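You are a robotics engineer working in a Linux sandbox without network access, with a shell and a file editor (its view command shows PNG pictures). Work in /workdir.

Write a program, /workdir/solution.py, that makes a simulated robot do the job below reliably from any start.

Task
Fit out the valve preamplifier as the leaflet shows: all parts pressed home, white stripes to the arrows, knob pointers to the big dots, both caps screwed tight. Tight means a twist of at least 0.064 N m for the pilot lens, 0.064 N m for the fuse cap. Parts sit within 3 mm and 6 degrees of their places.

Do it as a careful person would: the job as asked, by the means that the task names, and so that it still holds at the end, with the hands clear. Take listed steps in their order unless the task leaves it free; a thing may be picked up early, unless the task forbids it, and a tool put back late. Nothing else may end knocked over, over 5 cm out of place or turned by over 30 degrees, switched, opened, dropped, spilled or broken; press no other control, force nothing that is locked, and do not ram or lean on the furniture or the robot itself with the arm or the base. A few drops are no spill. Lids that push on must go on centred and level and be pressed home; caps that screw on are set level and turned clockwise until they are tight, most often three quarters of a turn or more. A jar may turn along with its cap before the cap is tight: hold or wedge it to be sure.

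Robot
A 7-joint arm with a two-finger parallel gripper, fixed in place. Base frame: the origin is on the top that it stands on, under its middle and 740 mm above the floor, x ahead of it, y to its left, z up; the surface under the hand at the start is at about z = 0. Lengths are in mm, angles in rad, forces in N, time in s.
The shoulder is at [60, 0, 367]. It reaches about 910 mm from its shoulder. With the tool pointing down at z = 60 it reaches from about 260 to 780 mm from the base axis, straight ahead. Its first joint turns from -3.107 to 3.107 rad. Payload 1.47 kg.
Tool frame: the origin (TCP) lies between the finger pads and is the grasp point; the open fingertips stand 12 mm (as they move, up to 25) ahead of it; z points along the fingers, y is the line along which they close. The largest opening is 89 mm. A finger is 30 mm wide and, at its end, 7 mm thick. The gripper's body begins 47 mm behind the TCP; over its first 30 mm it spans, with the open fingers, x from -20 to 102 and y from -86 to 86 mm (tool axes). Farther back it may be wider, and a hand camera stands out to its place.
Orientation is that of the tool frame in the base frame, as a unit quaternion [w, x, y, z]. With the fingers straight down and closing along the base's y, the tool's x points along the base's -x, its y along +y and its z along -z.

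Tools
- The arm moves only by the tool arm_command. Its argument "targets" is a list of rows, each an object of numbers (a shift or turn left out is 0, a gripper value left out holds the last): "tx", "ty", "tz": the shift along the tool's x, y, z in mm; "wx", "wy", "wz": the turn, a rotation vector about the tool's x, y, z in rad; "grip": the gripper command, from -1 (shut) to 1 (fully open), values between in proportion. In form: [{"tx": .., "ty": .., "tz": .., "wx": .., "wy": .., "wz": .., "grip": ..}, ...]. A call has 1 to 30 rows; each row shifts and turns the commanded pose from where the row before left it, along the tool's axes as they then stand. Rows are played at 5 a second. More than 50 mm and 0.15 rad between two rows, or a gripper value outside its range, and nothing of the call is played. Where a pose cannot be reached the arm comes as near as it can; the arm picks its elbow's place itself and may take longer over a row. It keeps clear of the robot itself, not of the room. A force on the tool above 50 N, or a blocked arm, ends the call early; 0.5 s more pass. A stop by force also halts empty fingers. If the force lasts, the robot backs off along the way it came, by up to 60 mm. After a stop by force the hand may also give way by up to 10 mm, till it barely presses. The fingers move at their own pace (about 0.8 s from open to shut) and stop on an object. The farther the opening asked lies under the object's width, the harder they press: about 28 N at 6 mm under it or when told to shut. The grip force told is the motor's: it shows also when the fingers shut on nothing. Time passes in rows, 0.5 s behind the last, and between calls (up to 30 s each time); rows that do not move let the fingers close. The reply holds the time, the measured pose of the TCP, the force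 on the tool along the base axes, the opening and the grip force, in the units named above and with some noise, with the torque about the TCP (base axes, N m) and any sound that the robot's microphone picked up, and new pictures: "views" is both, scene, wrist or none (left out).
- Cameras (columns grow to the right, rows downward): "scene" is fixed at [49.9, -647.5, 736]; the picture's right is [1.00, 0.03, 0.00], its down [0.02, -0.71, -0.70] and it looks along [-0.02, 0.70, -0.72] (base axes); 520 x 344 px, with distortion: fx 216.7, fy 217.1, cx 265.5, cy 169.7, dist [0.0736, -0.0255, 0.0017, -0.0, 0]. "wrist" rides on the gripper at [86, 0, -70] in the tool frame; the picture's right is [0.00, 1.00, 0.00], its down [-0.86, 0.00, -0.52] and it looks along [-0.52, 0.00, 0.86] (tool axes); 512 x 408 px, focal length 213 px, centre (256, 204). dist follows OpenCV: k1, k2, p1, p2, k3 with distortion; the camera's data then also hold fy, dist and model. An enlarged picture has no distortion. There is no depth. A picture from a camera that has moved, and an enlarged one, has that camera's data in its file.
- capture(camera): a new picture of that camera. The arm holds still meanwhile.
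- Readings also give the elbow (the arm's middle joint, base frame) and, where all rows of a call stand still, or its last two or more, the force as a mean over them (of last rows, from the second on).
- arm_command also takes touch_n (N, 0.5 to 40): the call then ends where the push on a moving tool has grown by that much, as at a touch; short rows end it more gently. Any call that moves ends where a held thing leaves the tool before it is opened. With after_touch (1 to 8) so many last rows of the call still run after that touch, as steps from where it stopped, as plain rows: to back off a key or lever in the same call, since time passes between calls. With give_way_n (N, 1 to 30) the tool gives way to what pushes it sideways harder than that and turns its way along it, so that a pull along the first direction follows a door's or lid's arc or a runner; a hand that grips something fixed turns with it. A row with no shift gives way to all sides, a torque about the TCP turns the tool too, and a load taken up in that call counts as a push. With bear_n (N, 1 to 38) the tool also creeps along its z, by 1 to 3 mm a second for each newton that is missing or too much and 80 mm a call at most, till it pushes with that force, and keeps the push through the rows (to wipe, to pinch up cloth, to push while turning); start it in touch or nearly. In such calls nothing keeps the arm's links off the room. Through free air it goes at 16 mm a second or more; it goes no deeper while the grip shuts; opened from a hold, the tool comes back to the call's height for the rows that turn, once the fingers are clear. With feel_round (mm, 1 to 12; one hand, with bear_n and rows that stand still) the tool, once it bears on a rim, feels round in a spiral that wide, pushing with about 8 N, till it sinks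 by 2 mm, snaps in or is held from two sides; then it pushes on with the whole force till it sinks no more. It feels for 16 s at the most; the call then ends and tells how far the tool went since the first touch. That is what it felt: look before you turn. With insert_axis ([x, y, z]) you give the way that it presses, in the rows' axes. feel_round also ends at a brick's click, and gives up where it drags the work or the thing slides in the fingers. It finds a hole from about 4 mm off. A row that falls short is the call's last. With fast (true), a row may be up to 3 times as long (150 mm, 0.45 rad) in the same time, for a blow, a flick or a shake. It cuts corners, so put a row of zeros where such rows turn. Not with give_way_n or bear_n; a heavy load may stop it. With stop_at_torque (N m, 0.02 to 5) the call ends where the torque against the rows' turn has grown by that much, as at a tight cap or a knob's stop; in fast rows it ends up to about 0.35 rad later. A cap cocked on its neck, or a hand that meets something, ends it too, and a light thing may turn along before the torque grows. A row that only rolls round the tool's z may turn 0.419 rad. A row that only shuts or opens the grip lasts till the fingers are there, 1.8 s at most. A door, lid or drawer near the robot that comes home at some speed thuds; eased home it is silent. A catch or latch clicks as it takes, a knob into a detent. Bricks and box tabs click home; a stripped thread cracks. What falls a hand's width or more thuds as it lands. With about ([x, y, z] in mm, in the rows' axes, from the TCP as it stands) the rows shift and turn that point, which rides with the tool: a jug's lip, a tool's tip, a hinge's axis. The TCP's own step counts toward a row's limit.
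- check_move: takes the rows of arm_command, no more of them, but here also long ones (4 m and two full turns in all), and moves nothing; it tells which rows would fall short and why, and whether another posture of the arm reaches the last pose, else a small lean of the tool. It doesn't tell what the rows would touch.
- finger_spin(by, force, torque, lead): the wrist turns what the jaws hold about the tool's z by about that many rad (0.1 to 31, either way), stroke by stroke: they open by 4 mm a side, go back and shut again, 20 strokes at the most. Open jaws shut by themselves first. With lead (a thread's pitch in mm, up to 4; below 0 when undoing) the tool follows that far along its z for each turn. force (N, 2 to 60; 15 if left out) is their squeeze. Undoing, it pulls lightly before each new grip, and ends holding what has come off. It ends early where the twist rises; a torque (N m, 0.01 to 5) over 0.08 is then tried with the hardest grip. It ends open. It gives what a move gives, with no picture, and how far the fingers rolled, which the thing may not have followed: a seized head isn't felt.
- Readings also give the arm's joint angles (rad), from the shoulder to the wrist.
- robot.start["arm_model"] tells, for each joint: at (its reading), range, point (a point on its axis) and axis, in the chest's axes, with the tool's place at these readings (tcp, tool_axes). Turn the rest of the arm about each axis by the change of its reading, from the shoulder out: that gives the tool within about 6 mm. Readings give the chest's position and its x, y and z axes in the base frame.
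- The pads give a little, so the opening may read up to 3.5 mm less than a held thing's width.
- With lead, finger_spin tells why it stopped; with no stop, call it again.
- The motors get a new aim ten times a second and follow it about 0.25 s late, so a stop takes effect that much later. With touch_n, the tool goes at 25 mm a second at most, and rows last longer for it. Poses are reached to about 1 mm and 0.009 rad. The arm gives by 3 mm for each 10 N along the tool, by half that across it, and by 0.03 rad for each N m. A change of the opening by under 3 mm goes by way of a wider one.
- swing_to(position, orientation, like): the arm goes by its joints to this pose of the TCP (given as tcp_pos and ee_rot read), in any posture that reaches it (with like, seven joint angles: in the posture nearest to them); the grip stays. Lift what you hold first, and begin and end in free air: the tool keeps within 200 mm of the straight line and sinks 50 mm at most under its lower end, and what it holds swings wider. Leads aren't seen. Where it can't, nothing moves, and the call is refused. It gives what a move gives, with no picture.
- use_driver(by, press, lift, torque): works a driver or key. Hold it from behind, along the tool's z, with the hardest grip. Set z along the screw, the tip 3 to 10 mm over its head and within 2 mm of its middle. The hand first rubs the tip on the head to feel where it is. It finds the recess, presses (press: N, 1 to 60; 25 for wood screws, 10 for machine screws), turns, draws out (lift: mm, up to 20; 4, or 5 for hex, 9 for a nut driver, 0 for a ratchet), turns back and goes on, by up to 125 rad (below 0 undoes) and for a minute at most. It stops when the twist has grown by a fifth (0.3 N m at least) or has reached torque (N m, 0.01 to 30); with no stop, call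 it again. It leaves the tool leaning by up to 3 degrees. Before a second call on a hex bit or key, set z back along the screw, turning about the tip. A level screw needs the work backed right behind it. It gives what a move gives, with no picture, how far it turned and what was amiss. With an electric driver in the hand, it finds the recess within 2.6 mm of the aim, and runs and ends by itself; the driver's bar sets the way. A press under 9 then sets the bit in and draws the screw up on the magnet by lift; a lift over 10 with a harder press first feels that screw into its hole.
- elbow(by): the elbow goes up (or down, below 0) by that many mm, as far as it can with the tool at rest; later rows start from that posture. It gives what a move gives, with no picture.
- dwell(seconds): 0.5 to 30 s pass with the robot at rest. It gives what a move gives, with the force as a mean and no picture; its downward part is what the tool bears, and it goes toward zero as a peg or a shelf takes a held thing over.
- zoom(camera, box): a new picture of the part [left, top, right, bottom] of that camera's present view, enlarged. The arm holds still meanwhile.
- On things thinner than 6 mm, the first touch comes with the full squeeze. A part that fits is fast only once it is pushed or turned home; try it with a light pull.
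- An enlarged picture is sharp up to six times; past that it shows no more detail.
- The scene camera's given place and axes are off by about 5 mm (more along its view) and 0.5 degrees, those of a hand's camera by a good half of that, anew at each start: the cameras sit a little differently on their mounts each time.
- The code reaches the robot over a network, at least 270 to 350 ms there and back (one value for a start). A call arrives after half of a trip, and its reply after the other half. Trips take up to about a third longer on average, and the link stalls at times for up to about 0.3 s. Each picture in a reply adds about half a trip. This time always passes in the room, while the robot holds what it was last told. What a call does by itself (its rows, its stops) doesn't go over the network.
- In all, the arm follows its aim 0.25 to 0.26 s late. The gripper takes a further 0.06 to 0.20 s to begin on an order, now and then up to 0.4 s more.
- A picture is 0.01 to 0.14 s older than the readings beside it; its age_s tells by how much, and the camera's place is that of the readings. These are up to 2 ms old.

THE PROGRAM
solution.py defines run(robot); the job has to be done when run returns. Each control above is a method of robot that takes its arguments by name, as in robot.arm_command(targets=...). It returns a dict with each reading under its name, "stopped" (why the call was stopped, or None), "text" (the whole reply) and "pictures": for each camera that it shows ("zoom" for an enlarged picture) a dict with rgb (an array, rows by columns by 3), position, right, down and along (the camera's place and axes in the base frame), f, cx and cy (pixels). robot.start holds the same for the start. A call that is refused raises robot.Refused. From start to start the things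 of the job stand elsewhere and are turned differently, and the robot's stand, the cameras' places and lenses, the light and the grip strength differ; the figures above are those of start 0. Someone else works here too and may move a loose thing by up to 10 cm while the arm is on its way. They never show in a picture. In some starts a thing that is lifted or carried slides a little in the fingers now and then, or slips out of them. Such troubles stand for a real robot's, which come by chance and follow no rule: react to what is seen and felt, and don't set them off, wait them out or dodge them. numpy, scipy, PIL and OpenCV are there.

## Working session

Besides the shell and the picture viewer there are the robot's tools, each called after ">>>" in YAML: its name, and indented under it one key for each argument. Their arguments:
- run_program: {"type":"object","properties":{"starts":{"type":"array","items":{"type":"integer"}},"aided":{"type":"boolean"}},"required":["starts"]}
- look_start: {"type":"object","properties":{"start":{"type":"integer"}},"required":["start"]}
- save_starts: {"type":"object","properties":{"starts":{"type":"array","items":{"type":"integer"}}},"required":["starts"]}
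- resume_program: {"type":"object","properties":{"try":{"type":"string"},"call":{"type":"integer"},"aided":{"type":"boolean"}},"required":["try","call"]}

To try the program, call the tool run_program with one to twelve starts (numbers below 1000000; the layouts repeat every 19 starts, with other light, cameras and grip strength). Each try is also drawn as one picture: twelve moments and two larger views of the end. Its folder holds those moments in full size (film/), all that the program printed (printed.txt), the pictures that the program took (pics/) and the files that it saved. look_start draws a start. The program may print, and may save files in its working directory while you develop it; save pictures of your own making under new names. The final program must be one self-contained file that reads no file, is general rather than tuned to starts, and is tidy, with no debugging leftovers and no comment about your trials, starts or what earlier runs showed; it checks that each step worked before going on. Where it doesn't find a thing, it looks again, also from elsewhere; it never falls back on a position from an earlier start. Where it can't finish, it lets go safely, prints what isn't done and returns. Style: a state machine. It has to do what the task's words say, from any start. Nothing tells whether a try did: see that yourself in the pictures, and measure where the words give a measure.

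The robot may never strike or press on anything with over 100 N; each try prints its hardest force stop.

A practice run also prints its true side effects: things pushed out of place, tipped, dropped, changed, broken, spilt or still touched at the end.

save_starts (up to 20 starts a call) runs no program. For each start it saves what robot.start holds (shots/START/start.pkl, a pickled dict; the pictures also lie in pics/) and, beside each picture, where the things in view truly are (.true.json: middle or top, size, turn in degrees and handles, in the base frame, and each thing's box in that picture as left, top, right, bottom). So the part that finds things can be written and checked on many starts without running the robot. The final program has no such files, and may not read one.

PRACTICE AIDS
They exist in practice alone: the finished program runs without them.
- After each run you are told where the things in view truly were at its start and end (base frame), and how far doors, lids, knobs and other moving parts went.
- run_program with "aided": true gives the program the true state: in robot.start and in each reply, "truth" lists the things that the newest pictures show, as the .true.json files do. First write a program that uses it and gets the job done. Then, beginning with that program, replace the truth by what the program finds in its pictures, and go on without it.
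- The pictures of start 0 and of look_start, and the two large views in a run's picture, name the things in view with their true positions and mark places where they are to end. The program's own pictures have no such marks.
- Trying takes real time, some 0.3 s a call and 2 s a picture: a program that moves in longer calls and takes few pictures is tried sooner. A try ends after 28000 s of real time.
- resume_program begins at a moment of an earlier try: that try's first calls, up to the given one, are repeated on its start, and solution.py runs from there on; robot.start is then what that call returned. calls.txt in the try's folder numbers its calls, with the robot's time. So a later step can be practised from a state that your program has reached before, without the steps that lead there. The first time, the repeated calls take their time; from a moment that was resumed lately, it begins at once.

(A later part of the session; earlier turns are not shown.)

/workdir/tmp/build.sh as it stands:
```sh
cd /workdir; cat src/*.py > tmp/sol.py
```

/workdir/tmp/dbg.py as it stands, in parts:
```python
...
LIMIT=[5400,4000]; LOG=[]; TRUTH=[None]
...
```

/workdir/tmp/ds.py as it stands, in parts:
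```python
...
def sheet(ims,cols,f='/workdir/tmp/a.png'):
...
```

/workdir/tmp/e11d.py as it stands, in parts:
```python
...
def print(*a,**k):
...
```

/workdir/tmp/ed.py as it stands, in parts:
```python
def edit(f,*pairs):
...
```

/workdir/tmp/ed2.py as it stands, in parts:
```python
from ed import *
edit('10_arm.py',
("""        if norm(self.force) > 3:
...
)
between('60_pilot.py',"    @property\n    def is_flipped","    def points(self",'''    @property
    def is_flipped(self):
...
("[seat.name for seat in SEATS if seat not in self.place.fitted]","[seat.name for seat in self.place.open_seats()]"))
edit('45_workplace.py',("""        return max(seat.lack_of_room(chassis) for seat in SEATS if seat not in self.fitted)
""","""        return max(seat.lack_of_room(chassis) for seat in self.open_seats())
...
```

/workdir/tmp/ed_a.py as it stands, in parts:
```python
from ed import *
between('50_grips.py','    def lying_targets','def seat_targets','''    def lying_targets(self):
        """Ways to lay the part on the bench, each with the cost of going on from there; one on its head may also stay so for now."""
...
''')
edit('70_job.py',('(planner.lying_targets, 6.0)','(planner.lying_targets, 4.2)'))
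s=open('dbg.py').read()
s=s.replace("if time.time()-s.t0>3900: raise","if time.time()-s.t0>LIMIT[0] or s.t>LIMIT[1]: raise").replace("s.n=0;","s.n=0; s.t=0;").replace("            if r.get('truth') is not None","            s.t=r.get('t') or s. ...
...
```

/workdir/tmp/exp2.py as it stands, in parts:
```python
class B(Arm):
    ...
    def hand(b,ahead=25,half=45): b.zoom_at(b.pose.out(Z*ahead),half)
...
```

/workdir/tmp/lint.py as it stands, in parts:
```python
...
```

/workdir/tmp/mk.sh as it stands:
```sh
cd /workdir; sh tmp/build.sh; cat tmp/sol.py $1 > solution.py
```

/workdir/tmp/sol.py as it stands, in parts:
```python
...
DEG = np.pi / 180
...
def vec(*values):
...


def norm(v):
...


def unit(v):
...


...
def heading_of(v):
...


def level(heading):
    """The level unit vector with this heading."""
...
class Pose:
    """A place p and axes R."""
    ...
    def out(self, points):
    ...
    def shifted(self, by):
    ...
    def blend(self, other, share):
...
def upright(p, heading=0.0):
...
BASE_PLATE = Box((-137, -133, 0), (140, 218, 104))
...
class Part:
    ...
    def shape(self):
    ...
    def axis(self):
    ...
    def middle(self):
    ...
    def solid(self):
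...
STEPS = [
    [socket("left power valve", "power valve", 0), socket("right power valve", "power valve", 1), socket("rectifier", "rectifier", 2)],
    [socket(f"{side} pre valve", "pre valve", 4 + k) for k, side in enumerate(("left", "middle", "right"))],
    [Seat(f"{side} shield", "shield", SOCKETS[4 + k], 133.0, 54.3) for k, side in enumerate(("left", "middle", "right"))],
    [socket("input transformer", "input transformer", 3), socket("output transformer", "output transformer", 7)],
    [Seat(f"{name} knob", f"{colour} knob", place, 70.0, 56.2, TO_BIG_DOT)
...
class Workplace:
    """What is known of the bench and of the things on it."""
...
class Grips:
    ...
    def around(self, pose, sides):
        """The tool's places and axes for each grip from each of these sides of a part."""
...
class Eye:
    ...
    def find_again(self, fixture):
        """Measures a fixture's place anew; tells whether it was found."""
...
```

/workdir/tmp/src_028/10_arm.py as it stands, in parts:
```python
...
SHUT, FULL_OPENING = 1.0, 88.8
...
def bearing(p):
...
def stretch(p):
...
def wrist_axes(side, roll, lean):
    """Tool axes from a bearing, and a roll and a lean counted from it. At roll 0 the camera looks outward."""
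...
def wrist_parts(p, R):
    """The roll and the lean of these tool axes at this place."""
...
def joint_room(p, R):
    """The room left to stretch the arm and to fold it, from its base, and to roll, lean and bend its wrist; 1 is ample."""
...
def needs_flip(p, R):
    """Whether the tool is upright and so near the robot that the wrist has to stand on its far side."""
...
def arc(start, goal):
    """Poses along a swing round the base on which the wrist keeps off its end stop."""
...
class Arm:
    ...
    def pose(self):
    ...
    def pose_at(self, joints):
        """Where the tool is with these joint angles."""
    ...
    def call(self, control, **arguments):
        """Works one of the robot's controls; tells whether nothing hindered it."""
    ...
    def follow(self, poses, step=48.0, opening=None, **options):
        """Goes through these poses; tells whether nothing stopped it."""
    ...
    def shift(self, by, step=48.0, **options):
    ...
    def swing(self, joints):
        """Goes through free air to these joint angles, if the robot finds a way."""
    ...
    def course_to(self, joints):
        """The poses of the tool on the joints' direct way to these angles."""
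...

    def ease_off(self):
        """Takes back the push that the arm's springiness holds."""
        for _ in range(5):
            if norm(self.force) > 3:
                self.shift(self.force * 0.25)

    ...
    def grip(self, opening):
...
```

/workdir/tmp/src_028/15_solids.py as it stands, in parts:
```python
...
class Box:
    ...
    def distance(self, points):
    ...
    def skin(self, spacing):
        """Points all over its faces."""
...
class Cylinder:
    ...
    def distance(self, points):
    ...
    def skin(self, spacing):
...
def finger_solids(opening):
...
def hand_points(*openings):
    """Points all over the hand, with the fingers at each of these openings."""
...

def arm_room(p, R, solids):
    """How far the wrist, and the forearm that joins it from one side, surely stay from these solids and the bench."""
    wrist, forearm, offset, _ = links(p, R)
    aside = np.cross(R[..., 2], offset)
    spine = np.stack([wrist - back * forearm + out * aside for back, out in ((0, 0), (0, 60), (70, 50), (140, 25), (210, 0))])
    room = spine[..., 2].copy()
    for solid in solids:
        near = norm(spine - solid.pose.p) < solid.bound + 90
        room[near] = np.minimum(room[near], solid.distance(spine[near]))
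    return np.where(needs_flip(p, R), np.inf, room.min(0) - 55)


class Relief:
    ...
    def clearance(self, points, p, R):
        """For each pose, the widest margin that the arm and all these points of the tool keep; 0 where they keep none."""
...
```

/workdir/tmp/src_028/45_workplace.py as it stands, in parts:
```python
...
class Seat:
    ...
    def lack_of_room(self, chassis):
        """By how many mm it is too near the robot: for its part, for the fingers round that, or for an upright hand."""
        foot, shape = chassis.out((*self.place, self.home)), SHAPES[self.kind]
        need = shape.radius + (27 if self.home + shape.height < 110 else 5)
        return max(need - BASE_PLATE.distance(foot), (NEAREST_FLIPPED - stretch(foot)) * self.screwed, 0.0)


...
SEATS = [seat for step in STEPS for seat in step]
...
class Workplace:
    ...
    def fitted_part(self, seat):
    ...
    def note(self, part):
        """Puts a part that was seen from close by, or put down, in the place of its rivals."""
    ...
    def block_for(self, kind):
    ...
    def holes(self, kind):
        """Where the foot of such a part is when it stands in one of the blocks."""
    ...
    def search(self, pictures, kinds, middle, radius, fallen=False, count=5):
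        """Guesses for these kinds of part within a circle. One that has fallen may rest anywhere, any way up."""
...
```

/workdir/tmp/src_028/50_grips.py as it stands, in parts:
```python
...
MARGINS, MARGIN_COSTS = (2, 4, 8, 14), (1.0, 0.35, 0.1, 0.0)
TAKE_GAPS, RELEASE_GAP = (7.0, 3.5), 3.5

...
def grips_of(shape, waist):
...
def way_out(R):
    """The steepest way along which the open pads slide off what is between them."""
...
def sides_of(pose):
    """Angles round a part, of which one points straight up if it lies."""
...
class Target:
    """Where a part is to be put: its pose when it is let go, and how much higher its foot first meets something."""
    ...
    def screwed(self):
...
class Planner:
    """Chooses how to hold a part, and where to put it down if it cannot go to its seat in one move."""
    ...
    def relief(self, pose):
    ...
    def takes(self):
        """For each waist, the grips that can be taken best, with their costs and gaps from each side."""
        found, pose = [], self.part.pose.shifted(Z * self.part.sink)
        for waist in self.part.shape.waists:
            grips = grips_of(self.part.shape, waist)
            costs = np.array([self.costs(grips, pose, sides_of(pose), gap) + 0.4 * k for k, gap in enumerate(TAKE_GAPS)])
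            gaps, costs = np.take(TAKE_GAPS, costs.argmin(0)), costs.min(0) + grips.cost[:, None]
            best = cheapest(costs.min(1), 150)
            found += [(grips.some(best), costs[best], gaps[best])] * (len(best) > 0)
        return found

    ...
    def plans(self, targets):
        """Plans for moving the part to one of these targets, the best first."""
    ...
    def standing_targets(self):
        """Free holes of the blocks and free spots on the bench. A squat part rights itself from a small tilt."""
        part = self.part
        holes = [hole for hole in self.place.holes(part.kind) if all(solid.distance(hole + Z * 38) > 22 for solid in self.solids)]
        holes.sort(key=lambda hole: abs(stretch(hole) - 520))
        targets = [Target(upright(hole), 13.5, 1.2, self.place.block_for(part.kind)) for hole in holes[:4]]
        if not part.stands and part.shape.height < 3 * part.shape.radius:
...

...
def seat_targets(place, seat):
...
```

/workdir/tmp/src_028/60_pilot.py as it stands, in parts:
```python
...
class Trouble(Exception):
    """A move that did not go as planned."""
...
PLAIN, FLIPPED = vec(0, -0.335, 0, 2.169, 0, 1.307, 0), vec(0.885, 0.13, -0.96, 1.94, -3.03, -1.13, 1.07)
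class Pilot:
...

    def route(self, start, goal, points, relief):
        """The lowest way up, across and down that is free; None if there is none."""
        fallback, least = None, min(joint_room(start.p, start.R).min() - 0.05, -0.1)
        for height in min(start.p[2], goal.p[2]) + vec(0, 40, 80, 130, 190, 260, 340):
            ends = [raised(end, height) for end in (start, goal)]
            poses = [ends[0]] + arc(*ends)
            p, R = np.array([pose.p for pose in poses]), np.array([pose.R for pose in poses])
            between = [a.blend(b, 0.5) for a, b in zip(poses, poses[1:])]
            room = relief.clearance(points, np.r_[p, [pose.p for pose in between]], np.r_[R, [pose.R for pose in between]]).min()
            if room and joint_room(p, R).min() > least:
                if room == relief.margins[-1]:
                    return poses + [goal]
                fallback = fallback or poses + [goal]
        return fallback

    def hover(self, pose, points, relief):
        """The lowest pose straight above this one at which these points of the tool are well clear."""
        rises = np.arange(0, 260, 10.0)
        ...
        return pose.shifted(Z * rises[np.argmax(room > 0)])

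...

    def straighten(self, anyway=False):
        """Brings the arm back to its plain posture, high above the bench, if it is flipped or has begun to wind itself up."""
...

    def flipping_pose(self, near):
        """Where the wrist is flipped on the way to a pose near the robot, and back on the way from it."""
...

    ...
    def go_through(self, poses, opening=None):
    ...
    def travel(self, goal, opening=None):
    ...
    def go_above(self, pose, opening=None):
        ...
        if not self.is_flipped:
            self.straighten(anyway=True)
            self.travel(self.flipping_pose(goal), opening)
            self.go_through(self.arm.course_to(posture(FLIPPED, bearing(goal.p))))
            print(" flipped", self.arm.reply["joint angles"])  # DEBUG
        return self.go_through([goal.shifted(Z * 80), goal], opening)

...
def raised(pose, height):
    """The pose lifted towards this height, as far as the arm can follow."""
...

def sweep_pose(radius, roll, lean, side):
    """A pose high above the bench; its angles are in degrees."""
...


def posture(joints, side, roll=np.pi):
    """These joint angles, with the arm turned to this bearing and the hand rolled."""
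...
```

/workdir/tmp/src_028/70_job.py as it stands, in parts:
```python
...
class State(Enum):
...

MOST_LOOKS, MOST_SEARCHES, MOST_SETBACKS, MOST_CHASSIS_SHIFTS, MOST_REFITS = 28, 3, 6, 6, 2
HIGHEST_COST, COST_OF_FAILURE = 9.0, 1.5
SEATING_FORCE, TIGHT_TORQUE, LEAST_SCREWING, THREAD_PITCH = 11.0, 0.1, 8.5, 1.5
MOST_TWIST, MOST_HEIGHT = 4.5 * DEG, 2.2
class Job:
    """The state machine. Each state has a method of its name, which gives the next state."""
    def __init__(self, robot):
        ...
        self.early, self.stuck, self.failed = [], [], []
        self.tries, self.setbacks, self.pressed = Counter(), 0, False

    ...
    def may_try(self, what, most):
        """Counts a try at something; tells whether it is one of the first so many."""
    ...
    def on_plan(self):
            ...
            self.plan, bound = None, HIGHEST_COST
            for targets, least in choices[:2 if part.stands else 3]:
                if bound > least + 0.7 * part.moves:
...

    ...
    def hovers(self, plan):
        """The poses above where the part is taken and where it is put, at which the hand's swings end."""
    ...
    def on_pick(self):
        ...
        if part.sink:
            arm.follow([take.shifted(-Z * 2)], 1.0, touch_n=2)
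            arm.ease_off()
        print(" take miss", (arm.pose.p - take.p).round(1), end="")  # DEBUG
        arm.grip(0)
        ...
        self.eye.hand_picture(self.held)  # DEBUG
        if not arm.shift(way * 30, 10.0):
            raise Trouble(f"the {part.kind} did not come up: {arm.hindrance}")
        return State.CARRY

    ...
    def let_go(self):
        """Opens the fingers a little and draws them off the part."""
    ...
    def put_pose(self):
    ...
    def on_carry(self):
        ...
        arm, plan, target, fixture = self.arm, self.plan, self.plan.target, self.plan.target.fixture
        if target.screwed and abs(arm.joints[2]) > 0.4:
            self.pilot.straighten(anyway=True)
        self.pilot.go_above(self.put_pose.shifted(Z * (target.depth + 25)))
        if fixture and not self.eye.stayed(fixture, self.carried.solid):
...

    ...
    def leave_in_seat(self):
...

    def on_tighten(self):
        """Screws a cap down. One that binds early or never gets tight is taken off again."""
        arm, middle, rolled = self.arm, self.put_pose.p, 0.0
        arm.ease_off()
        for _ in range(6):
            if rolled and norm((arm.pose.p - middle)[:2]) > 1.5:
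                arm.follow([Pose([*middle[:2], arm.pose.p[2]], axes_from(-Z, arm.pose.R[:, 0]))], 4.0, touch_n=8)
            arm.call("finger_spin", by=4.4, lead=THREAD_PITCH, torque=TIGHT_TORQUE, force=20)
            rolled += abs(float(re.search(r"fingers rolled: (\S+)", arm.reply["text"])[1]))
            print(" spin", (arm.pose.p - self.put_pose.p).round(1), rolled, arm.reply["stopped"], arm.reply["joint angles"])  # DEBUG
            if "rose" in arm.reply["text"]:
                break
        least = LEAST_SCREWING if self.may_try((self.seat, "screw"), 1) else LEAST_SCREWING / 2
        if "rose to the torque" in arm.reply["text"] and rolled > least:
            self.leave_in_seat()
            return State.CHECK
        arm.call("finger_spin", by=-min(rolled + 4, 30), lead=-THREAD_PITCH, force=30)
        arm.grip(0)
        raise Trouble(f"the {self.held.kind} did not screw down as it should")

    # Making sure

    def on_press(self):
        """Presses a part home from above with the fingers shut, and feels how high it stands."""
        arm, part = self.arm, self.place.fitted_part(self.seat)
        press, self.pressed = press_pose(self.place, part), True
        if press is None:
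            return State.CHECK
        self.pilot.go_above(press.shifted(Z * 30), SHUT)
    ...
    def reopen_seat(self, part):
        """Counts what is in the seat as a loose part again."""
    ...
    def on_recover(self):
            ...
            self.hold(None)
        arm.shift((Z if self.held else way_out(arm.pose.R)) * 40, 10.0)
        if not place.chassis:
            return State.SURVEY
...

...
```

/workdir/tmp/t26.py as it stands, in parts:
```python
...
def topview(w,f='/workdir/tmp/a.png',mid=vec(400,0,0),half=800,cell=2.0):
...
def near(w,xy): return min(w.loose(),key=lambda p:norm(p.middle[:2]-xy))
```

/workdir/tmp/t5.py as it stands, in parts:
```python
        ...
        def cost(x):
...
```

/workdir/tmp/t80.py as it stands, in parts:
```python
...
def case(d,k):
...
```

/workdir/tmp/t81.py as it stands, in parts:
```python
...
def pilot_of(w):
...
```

```bash
cd /workdir/tmp; cat > f1.py <<'EOF'
from ed import *
edit('15_solids.py',
('''def arm_room(p, R, solids):''',
'''def meets_robot(p, R):
    """Whether the robot keeps the hand from these poses; it always reckons with the fingers wide open."""
    points, meets = np.concatenate([solid.skin(16) for solid in finger_solids(FULL_OPENING)[:6]]), BASE_PLATE.distance(p) < 70
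    meets[meets] = BASE_PLATE.distance(p[meets, None] + points @ R[meets].transpose(0, 2, 1)).min(1) < 0
    return meets


def arm_room(p, R, solids):'''),
('''    return np.where(needs_flip(p, R), np.inf, room.min(0) - 55)''',
 '''    return np.where(meets_robot(p, R), 0, np.where(needs_flip(p, R), np.inf, room.min(0) - 55))'''))
edit('45_workplace.py',
('''        need = shape.radius + (27 if self.home + shape.height < 110 else 5)''',
 '''        need = 60 if self.screwed else shape.radius + (27 if self.home + shape.height < 110 else 5)'''),
('''for its part, for the fingers round that, or for an upright hand."""''','''for its part, for the fingers round that, or for a hand that turns a cap."""'''))
edit('50_grips.py',
('''TAKE_GAPS, RELEASE_GAP = (7.0, 3.5), 3.5''','''TAKE_GAPS, RELEASE_GAP = (7.0, 3.5, 2.5), 3.5'''),
('''        found, pose = [], self.part.pose.shifted(Z * self.part.sink)
        for waist in self.part.shape.waists:
            grips = grips_of(self.part.shape, waist)
            costs = np.array([self.costs(grips, pose, sides_of(pose), gap) + 0.4 * k for k, gap in enumerate(TAKE_GAPS)])
            gaps, costs = np.take(TAKE_GAPS, costs.argmin(0)), costs.min(0) + grips.cost[:, None]
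''','''        found, pose = [], self.part.pose.shifted(Z * self.part.sink)
        for waist in self.part.shape.waists:
            grips = grips_of(self.part.shape, waist)
            costs = [self.costs(grips, pose, sides_of(pose), gap) + 0.4 * k for k, gap in enumerate(TAKE_GAPS[:2])]
            if np.min(costs) > 3 and not self.part.sink:
                costs.append(self.costs(grips, pose.shifted(Z * GRAZE), sides_of(pose), TAKE_GAPS[2]) + 1.0)
            gaps, costs = np.take(TAKE_GAPS, np.argmin(costs, 0)), np.min(costs, 0) + grips.cost[:, None]
'''),
('''RELEASE_GAP = (7.0, 3.5, 2.5), 3.5''','''RELEASE_GAP, GRAZE = (7.0, 3.5, 2.5), 3.5, 1.3'''),
('''the grips that can be taken best, with their costs and gaps from each side."""''','''the grips that can be taken best, with their costs and gaps from each side. At need the fingers graze the bench."""'''),
('''        holes.sort(key=lambda hole: abs(stretch(hole) - 520))
        targets = [Target(upright(hole), 13.5, 1.2, self.place.block_for(part.kind)) for hole in holes[:4]]''',
'''        holes.sort(key=lambda hole: abs(stretch(hole) - 520))
        targets = [Target(upright(hole), 13.5, 1.2, self.place.block_for(part.kind)) for hole in holes[:4] if part.shape.mark or not part.stands]'''))
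between('60_pilot.py','    def route(self','    def hover(','''    def route(self, start, goal, points, relief):
        """The lowest way up, across and down that is free, if need be with the arm drawn in; None if there is none."""
        fallback, least = None, min(joint_room(start.p, start.R).min() - 0.05, -0.1)
        for reach, height in product((np.inf, 470, 380), min(start.p[2], goal.p[2]) + vec(0, 40, 80, 130, 190, 260, 340)):
            ends = [raised(end, height) for end in (start, goal)]
            stops = ends[:1] + [raised(drawn_in(end, reach), height) for end in ends if stretch(end.p) > reach] + ends[1:]
            poses = stops[:1] + [pose for leg in zip(stops, stops[1:]) for pose in arc(*leg)]
            p, R = np.array([pose.p for pose in poses]), np.array([pose.R for pose in poses])
            between = [a.blend(b, 0.5) for a, b in zip(poses, poses[1:])]
            room = relief.clearance(points, np.r_[p, [pose.p for pose in between]], np.r_[R, [pose.R for pose in between]]).min()
            if room and joint_room(p, R).min() > least:
                if room == relief.margins[-1]:
                    return poses + [goal]
                fallback = fallback or poses + [goal]
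        return fallback

''')
between('60_pilot.py','    def straighten(','    def flipping_pose(','''    def straighten(self, anyway=False, side=None):
        """Brings the arm back to its plain posture, high above the bench and at this bearing, if it is flipped or has begun to wind itself up."""
        arm = self.arm
        if self.is_flipped:
            self.go_through([arm.pose.shifted(Z * 80), self.flipping_pose(arm.pose)])
            self.go_through(arm.course_to(posture(PLAIN, bearing(arm.pose.p), 4.9)))
        if anyway or abs(arm.joints[2]) > 0.9 or abs(arm.joints[4]) > 1.9:
            print(" straighten", arm.reply["joint angles"], end="")  # DEBUG
            side = np.clip(bearing(arm.pose.p) if side is None else side, -1.5, 1.5)
            joints = posture(PLAIN, side, np.clip(wrist_parts(arm.pose.p, arm.pose.R)[0], 2, 4.3))
            rest = arm.pose_at(joints)
            arm.follow(self.route(arm.pose, rest, self.points(), self.relief()) or [arm.pose.shifted(Z * (rest.p[2] - arm.pose.p[2]))])
            if arm.pose.p[2] > 300:
                arm.swing(joints)
            print(" ->", arm.reply["joint angles"])  # DEBUG

    def flip(self, near, opening):
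        """Brings the wrist to the far side of the tool. The arm finds that posture only if it comes from the left."""
        for ahead in (0.4, 0.9):
            self.straighten(True, bearing(near.p) + ahead)
            self.travel(self.flipping_pose(near), opening)
            self.go_through(self.arm.course_to(posture(FLIPPED, bearing(near.p))))
            print(" flipped", self.arm.reply["joint angles"])  # DEBUG
            if abs(self.arm.joints[4]) > 1.9:
                return
        raise Trouble("the wrist did not flip")

''')
edit('60_pilot.py',
('''            self.straighten(anyway=True)
            self.travel(self.flipping_pose(goal), opening)
            self.go_through(self.arm.course_to(posture(FLIPPED, bearing(goal.p))))
            print(" flipped", self.arm.reply["joint angles"])  # DEBUG
''','''            self.flip(goal, opening)
'''),
('''def sweep_pose(''','''def drawn_in(pose, reach):
    """The pose brought to this distance from the shoulder's axis, and so far upright that the wrist keeps off the robot."""
    side, (roll, lean) = bearing(pose.p), wrist_parts(pose.p, pose.R)
    return Pose(pose.p - level(side) * (stretch(pose.p) - reach), wrist_axes(side, roll, lean * 0.5 / max(norm(lean), 0.5)))


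def sweep_pose('''))
edit('10_arm.py',
('''    def ease_off(self):''','''    def roll_back(self, axes):
        """Rolls the tool on the spot till it has these axes again."""
        angle = heading_of((self.pose.R.T @ axes)[:, 0])
        count = int(abs(angle) / 0.4) + 1
        return self.call("arm_command", targets=[{"wz": float(angle / count)}] * count)

    def ease_off(self):'''))
edit('70_job.py',
('''MOST_LOOKS, MOST_SEARCHES, MOST_SETBACKS, MOST_CHASSIS_SHIFTS, MOST_REFITS = 28, 3, 6, 6, 2''',
 '''MOST_LOOKS, MOST_SEARCHES, MOST_SETBACKS, MOST_MOVES, MOST_CHASSIS_SHIFTS, MOST_REFITS = 20, 3, 6, 6, 8, 2'''),
('''SEATING_FORCE, TIGHT_TORQUE, LEAST_SCREWING, THREAD_PITCH = 11.0, 0.1, 8.5, 1.5''',
 '''SEATING_FORCE, LIFTING_FORCE = 11.0, 20.0
TIGHT_TORQUE, THREAD_PITCH, STROKE, LEAST_SCREWING, MOST_SCREWING = 0.1, 1.5, 2.0, 8.5, 24.0'''),
('''        self.tries, self.setbacks, self.pressed = Counter(), 0, False''','''        self.tries, self.screwed, self.setbacks, self.pressed = Counter(), Counter(), 0, False'''),
('''choices[:2 if part.stands else 3]:''','''choices[:1 if part.moves >= MOST_MOVES else 2 if part.stands else 3]:'''),
('''            arm.follow([take.shifted(-Z * 2)], 1.0, touch_n=2)
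            arm.ease_off()
''','''            arm.follow([take.shifted(-Z * 2)], 1.0, touch_n=2)
        arm.ease_off()
'''),
('''        if not arm.shift(way * 30, 10.0):
            raise''','''        if plan.target.screwed and norm(part.pose.p - plan.goal.p) < 7:
            return State.TIGHTEN
        if not arm.shift(way * 30, 10.0, touch_n=LIFTING_FORCE):
            raise'''),
('''        if target.screwed and abs(arm.joints[2]) > 0.4:
            self.pilot.straighten(anyway=True)
''','''        if target.screwed and not needs_flip(plan.put.p, plan.put.R):
            self.pilot.straighten(True, bearing(plan.put.p))
'''),
('''        arm.shift((Z if self.held else way_out(arm.pose.R)) * 40, 10.0)
''','''        if not arm.shift((Z if self.held else way_out(arm.pose.R)) * 40, 10.0, touch_n=LIFTING_FORCE) and self.held:
            place.note(replace(self.carried, fallen=True))
            self.let_go()
'''))
between('70_job.py','    def on_tighten(','    # Making sure','''    def on_tighten(self):
        """Screws a cap down, a stroke at a time. One that binds early or never gets tight is taken off again."""
        arm, seat = self.arm, self.seat
        arm.ease_off()
        start = Pose(np.r_[self.put_pose.p[:2], arm.pose.p[2]], arm.pose.R)
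        for _ in range(int(MOST_SCREWING / STROKE)):
            went_on = arm.call("finger_spin", by=STROKE, lead=THREAD_PITCH, torque=TIGHT_TORQUE, force=20)
            self.screwed[seat] += abs(float(re.search(r"fingers rolled: (\\S+)", arm.reply["text"])[1]))
            print(" spin", (arm.pose.p - self.put_pose.p).round(1), "%.2f" % self.screwed[seat], arm.reply["stopped"], arm.reply["joint angles"])  # DEBUG
            if "rose" in arm.reply["text"]:
                break
            off = (start.p - arm.pose.p) * vec(1, 1, 0)
            if not went_on or norm(off) > 4 or arm.pose.p[2] < start.p[2] - 10:
                self.leave_in_seat()
                self.eye.find_again(self.place.chassis)
                return self.reopen_seat(self.place.fitted_part(seat))
            arm.roll_back(start.R)
            if norm((start.p - arm.pose.p)[:2]) > 1.5:
                arm.follow([arm.pose.blend(Pose([*start.p[:2], arm.pose.p[2]], start.R), 0.7)], 4.0, touch_n=8)
        least = LEAST_SCREWING if self.may_try((seat, "screw"), 1) else LEAST_SCREWING / 2
        if "rose to the torque" in arm.reply["text"] and self.screwed[seat] > least:
            self.leave_in_seat()
            return State.CHECK
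        arm.call("finger_spin", by=-min(self.screwed.pop(seat) + 4, 30), lead=-THREAD_PITCH, force=30)
        arm.grip(0)
        raise Trouble(f"the {self.held.kind} did not screw down as it should")

''')
edit('70_job.py',('''            off = (start.p - arm.pose.p) * vec(1, 1, 0)
            if not went_on or norm(off) > 4 or''','''            if not went_on or norm((start.p - arm.pose.p)[:2]) > 4 or'''))
EOF
python3 f1.py; cd ..; sh tmp/build.sh; cat > tmp/t92.py <<'EOF'
from t81 import *
for d,k in (('runs/028_start205',1),('runs/028_start205',0),('runs/028_start190',2),('runs/028_start190',1),('runs/028_start190',0)):
    w,part=case(d,k); pl=Planner(w,part); t=time.time()
    print(d,k,part.kind,part.middle.round(1),'take %.1f'%pl.take_cost,'%.0fs'%(time.time()-t))
    pil=pilot_of(w); j=Job.__new__(Job); j.pilot=pil; j.part=part
    rest=sweep_pose(400,180,0,bearing(part.middle)/DEG)
    for name,T in (('seat',lambda:seat_targets(w,SEATS[0])),('stand',pl.standing_targets),('lie',pl.lying_targets)):
      P=pl.plans(T()); out=[]
      for p in P[:5]:
        a,b=j.hovers(p); relief,hand=pil.relief(),hand_points(round(p.opening))
        out.append('%.1f g%.1f %s'%(p.cost,p.gap,[len(pil.route(*e,hand,relief) or []) for e in ((rest,a),(a,b))]))
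      print('   ',name,out,'%.0fs'%(time.time()-t))
EOF
OMP_NUM_THREADS=1 python3 tmp/t92.py
```

```text
runs/028_start205 1 power valve [ 682.6 -399.7   18.6] take 1.5 4s
    seat [] 4s
    stand [] 5s
    lie ['4.1 g7.0 [11, 38]', '4.1 g7.0 [21, 35]', '4.1 g7.0 [21, 25]', '4.2 g7.0 [11, 25]', '4.4 g3.5 [11, 36]'] 29s
runs/028_start205 0 power valve [ 694.6 -397.8   18.8] take 2.0 1s
    seat [] 1s
    stand [] 2s
    lie ['4.6 g3.5 [21, 34]', '4.6 g3.5 [11, 38]', '4.6 g3.5 [21, 25]', '4.6 g7.0 [23, 37]', '4.6 g7.0 [12, 41]'] 23s
runs/028_start190 2 power valve [854.2 274.6  19. ] take 3.8 1s
    seat [] 1s
    stand [] 1s
    lie ['6.4 g3.5 [20, 27]', '6.4 g3.5 [16, 27]', '6.5 g3.5 [20, 25]', '6.5 g3.5 [16, 25]', '6.5 g3.5 [20, 28]'] 23s
runs/028_start190 1 power valve [854.3 274.7  17.9] take 4.5 1s
    seat ['5.1 g2.5 [17, 19]', '5.9 g2.5 [20, 19]'] 1s
    stand ['6.3 g2.5 [17, 17]', '6.3 g2.5 [17, 18]', '6.3 g2.5 [17, 18]', '6.3 g2.5 [20, 18]', '6.4 g2.5 [20, 17]'] 3s
    lie ['7.0 g2.5 [20, 27]', '7.0 g2.5 [16, 27]', '7.1 g2.5 [20, 25]', '7.1 g2.5 [16, 25]', '7.1 g2.5 [20, 28]'] 26s
runs/028_start190 0 power valve [854.3 274.3  18.3] take inf 1s
    seat [] 1s
    stand [] 1s
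    lie [] 23s
```

```bash
cd /workdir; cat > tmp/t93.py <<'EOF'
from t81 import *
from t26 import topview
for k in (0,1,2):
  w,part=case('runs/028_start190',k); pl=Planner(w,part)
  print(part.middle.round(1),part.axis.round(3),'bearing %.0f axis heading %.0f'%(bearing(part.middle)/DEG,heading_of(part.axis)/DEG),stretch(part.middle))
  for waist in part.shape.waists:
    g=grips_of(part.shape,waist); p,R=g.around(part.pose,sides_of(part.pose)); room=joint_room(p,R)
    ok=room.min(0)>-0.2; hand=hand_points(round(g.width),round(g.width+5))
    P,RR=p[ok],R[ok]; low=(P[:,None]+hand@RR.transpose(0,2,1))[...,2].min(1)
    others=[s for s in pl.solids if s.distance(part.middle)<200]
    idx=np.argwhere(ok); good=np.where(low>-1)[0]
    good=good[np.argsort(-room[0][ok][good])][:7]
    for i in good:
        pts=P[i]+hand@RR[i].T
        print('   w%.0f side %d'%(g.width,idx[i][1]*10),'grip',g.p[idx[i][0]].round(),'c%.1f'%g.cost[idx[i][0]],'tool',RR[i][:,2].round(2),'room',room[:,idx[i][0],idx[i][1]].round(2),'low %.1f'%low[i],'others %.0f'%min([s.distance(pts).min() for s in others]+[99]))
sheet([topview(w,mid=vec(700,200,0),half=350,cell=1.0)],1)
EOF
OMP_NUM_THREADS=1 python3 tmp/t93.py
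```

```text
[854.3 274.3  18.3] [-0.05 -1.    0.03] bearing 19 axis heading -93 840.3347236858193
   w37 side 220 grip [-21.   0.  93.] c2.1 tool [ 0.64 -0.05 -0.77] room [0.23 9.99 9.96 3.5  0.61 0.87] low -1.0 others -12
   w37 side 40 grip [21.  0. 93.] c2.1 tool [ 0.64 -0.05 -0.77] room [0.23 9.99 9.96 0.57 0.61 0.87] low -1.0 others -12
   w37 side 30 grip [21.  0. 99.] c2.9 tool [ 0.49  0.21 -0.84] room [ 0.12 10.09 10.26  1.83  0.76  0.97] low 0.0 others -7
   w37 side 210 grip [-21.   0.  99.] c2.9 tool [ 0.49  0.21 -0.84] room [ 0.12 10.09 10.26  2.24  0.76  0.97] low 0.0 others -7
   w37 side 30 grip [24.  0. 89.] c2.5 tool [ 0.46  0.46 -0.76] room [ 0.09 10.13 10.19  2.75  0.61  1.  ] low 1.0 others -8
   w37 side 210 grip [-24.   0.  89.] c2.5 tool [ 0.46  0.46 -0.76] room [ 0.09 10.13 10.19  1.32  0.61  1.  ] low 1.0 others -8
   w37 side 210 grip [-21.   0.  90.] c1.7 tool [ 0.49  0.21 -0.84] room [ 0.07 10.15 10.32  2.28  0.76  0.99] low -0.2 others -7
[854.3 274.7  17.9] [-0.04 -1.    0.02] bearing 19 axis heading -92 840.4975444104095
   w37 side 210 grip [-21.   0.  99.] c2.9 tool [ 0.49  0.22 -0.84] room [ 0.11 10.11 10.27  2.21  0.76  0.97] low -0.4 others 18
   w37 side 30 grip [21.  0. 99.] c2.9 tool [ 0.49  0.22 -0.84] room [ 0.11 10.11 10.27  1.86  0.76  0.97] low -0.4 others 18
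   w37 side 30 grip [24.  0. 89.] c2.5 tool [ 0.45  0.46 -0.76] room [ 0.07 10.15 10.21  2.77  0.61  1.01] low 0.5 others 18
   w37 side 210 grip [-24.   0.  89.] c2.5 tool [ 0.45  0.46 -0.76] room [ 0.07 10.15 10.21  1.3   0.61  1.01] low 0.5 others 18
   w37 side 210 grip [-21.   0.  90.] c1.7 tool [ 0.49  0.22 -0.84] room [ 0.06 10.16 10.32  2.25  0.76  1.  ] low -0.6 others 15
   w37 side 30 grip [21.  0. 90.] c1.7 tool [ 0.49  0.22 -0.84] room [ 0.06 10.16 10.32  1.82  0.76  1.  ] low -0.6 others 15
   w37 side 210 grip [-23.   0.  82.] c2.5 tool [ 0.49  0.22 -0.84] room [ 0.05 10.17 10.35  2.29  0.76  1.  ] low 1.7 others 16
[854.2 274.6  19. ] [-0.04 -1.    0.01] bearing 19 axis heading -92 840.311923196468
   w37 side 40 grip [21.  0. 93.] c2.1 tool [ 0.64 -0.03 -0.77] room [0.25 9.96 9.92 0.63 0.61 0.85] low -0.8 others -2
   w37 side 220 grip [-21.   0.  93.] c2.1 tool [ 0.64 -0.03 -0.77] room [0.25 9.96 9.92 3.44 0.61 0.85] low -0.8 others -2
   w37 side 40 grip [21.  0. 84.] c1.4 tool [ 0.64 -0.03 -0.77] room [ 0.19 10.02  9.99  0.61  0.61  0.87] low -0.9 others -3
   w37 side 220 grip [-21.   0.  84.] c1.4 tool [ 0.64 -0.03 -0.77] room [ 0.19 10.02  9.99  3.46  0.61  0.87] low -0.9 others -3
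   w37 side 220 grip [-21.   0.  76.] c1.1 tool [ 0.64 -0.03 -0.77] room [ 0.13 10.09 10.06  3.47  0.61  0.9 ] low -0.9 others -1
   w37 side 40 grip [21.  0. 76.] c1.1 tool [ 0.64 -0.03 -0.77] room [ 0.13 10.09 10.06  0.6   0.61  0.9 ] low -0.9 others -1
   w37 side 30 grip [21.  0. 99.] c2.9 tool [ 0.49  0.24 -0.84] room [ 0.13 10.09 10.25  1.91  0.75  0.96] low -0.4 others 18
   w32 side 220 grip [-24.   0.  23.] c2.2 tool [ 0.63  0.23 -0.74] room [-0.01 10.23 10.04  2.62  0.57  0.82] low -0.4 others 0
   w32 side 40 grip [24.  0. 23.] c2.2 tool [ 0.63  0.23 -0.74] room [-0.01 10.23 10.04  1.45  0.57  0.82] low -0.4 others 0
   w32 side 220 grip [-24.   0.  20.] c2.2 tool [ 0.63  0.23 -0.74] room [-0.04 10.26 10.06  2.64  0.57  0.85] low -0.4 others 0
   w32 side 40 grip [24.  0. 20.] c2.2 tool [ 0.63  0.23 -0.74] room [-0.04 10.26 10.06  1.43  0.57  0.85] low -0.4 others 0
```

View /workdir/tmp/a.png

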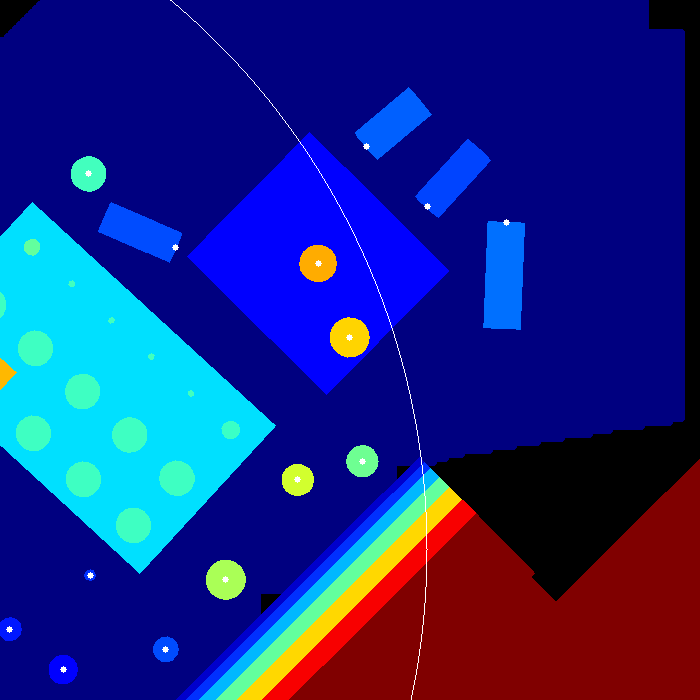

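```bash
cd /workdir; cat > tmp/x3.py <<'EOF'

import os
START=int(os.getcwd().split('start')[-1])
LIMIT[:]=[3000,2400]
VALVES=[s.name for k in (0,1,3) for s in STEPS[k]]
SMALL={17:['left power valve','left pre valve','left shield','input transformer','gain knob','bulb','pilot lens'],
 6:['input transformer','gain knob','bulb','pilot lens','fuse','fuse cap'],11:['output transformer','level knob','fuse','fuse cap','pilot lens'],
 9:['input transformer','output transformer','fuse','fuse cap','pilot lens'],12:['output transformer','fuse','fuse cap','pilot lens'],2:['output transformer','level knob','fuse','fuse cap'],
 0:VALVES,15:VALVES,5:['bulb','fuse','pilot lens']}[START%19]
Workplace.open_seats=lambda self:[s for s in SEATS if s not in self.fitted and s.name in SMALL]
hemmed_in_later=lambda place:[]
DROPPED=set(); _carry=Job.on_carry; RNG=np.random.default_rng(START)
def on_carry(self):
    if self.held.kind not in DROPPED:
        DROPPED.add(self.held.kind); arm=self.arm
        goal=self.pilot.hover(self.put_pose.shifted(Z*40),self.pilot.points(),self.pilot.relief())
        route=self.pilot.route(arm.pose,goal,self.pilot.points(),self.pilot.relief())
        if route:
            k=int(RNG.integers(1,max(len(route)-1,2))); arm.follow(route[:k])
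            rows=arm.rows([arm.pose.shifted(50*unit(vec(*RNG.normal(size=2),0)))],13.0); rows[0]['grip']=0.5
            arm.call('arm_command',targets=rows)
            print('DROP',self.held.kind,arm.pose.p.round())
            raise Trouble('dropped')
    return _carry(self)
if START%19==5: Job.on_carry=on_carry
EOF
cat tmp/dbg.py tmp/x3.py > tmp/x3d.py; sh tmp/mk.sh tmp/x3d.py; python3 tmp/lint.py tmp/sol.py | grep -v "unused local" | head
```

```text
undefined LOG in survey
undefined world_of in survey
undefined LOG in study
undefined TRUTH in study
undefined off_truth in study
undefined LOG in still_there
undefined TRUTH in still_there
undefined LOG in hand_picture
undefined TRUTH in hand_picture
undefined off_truth in in_hand
```

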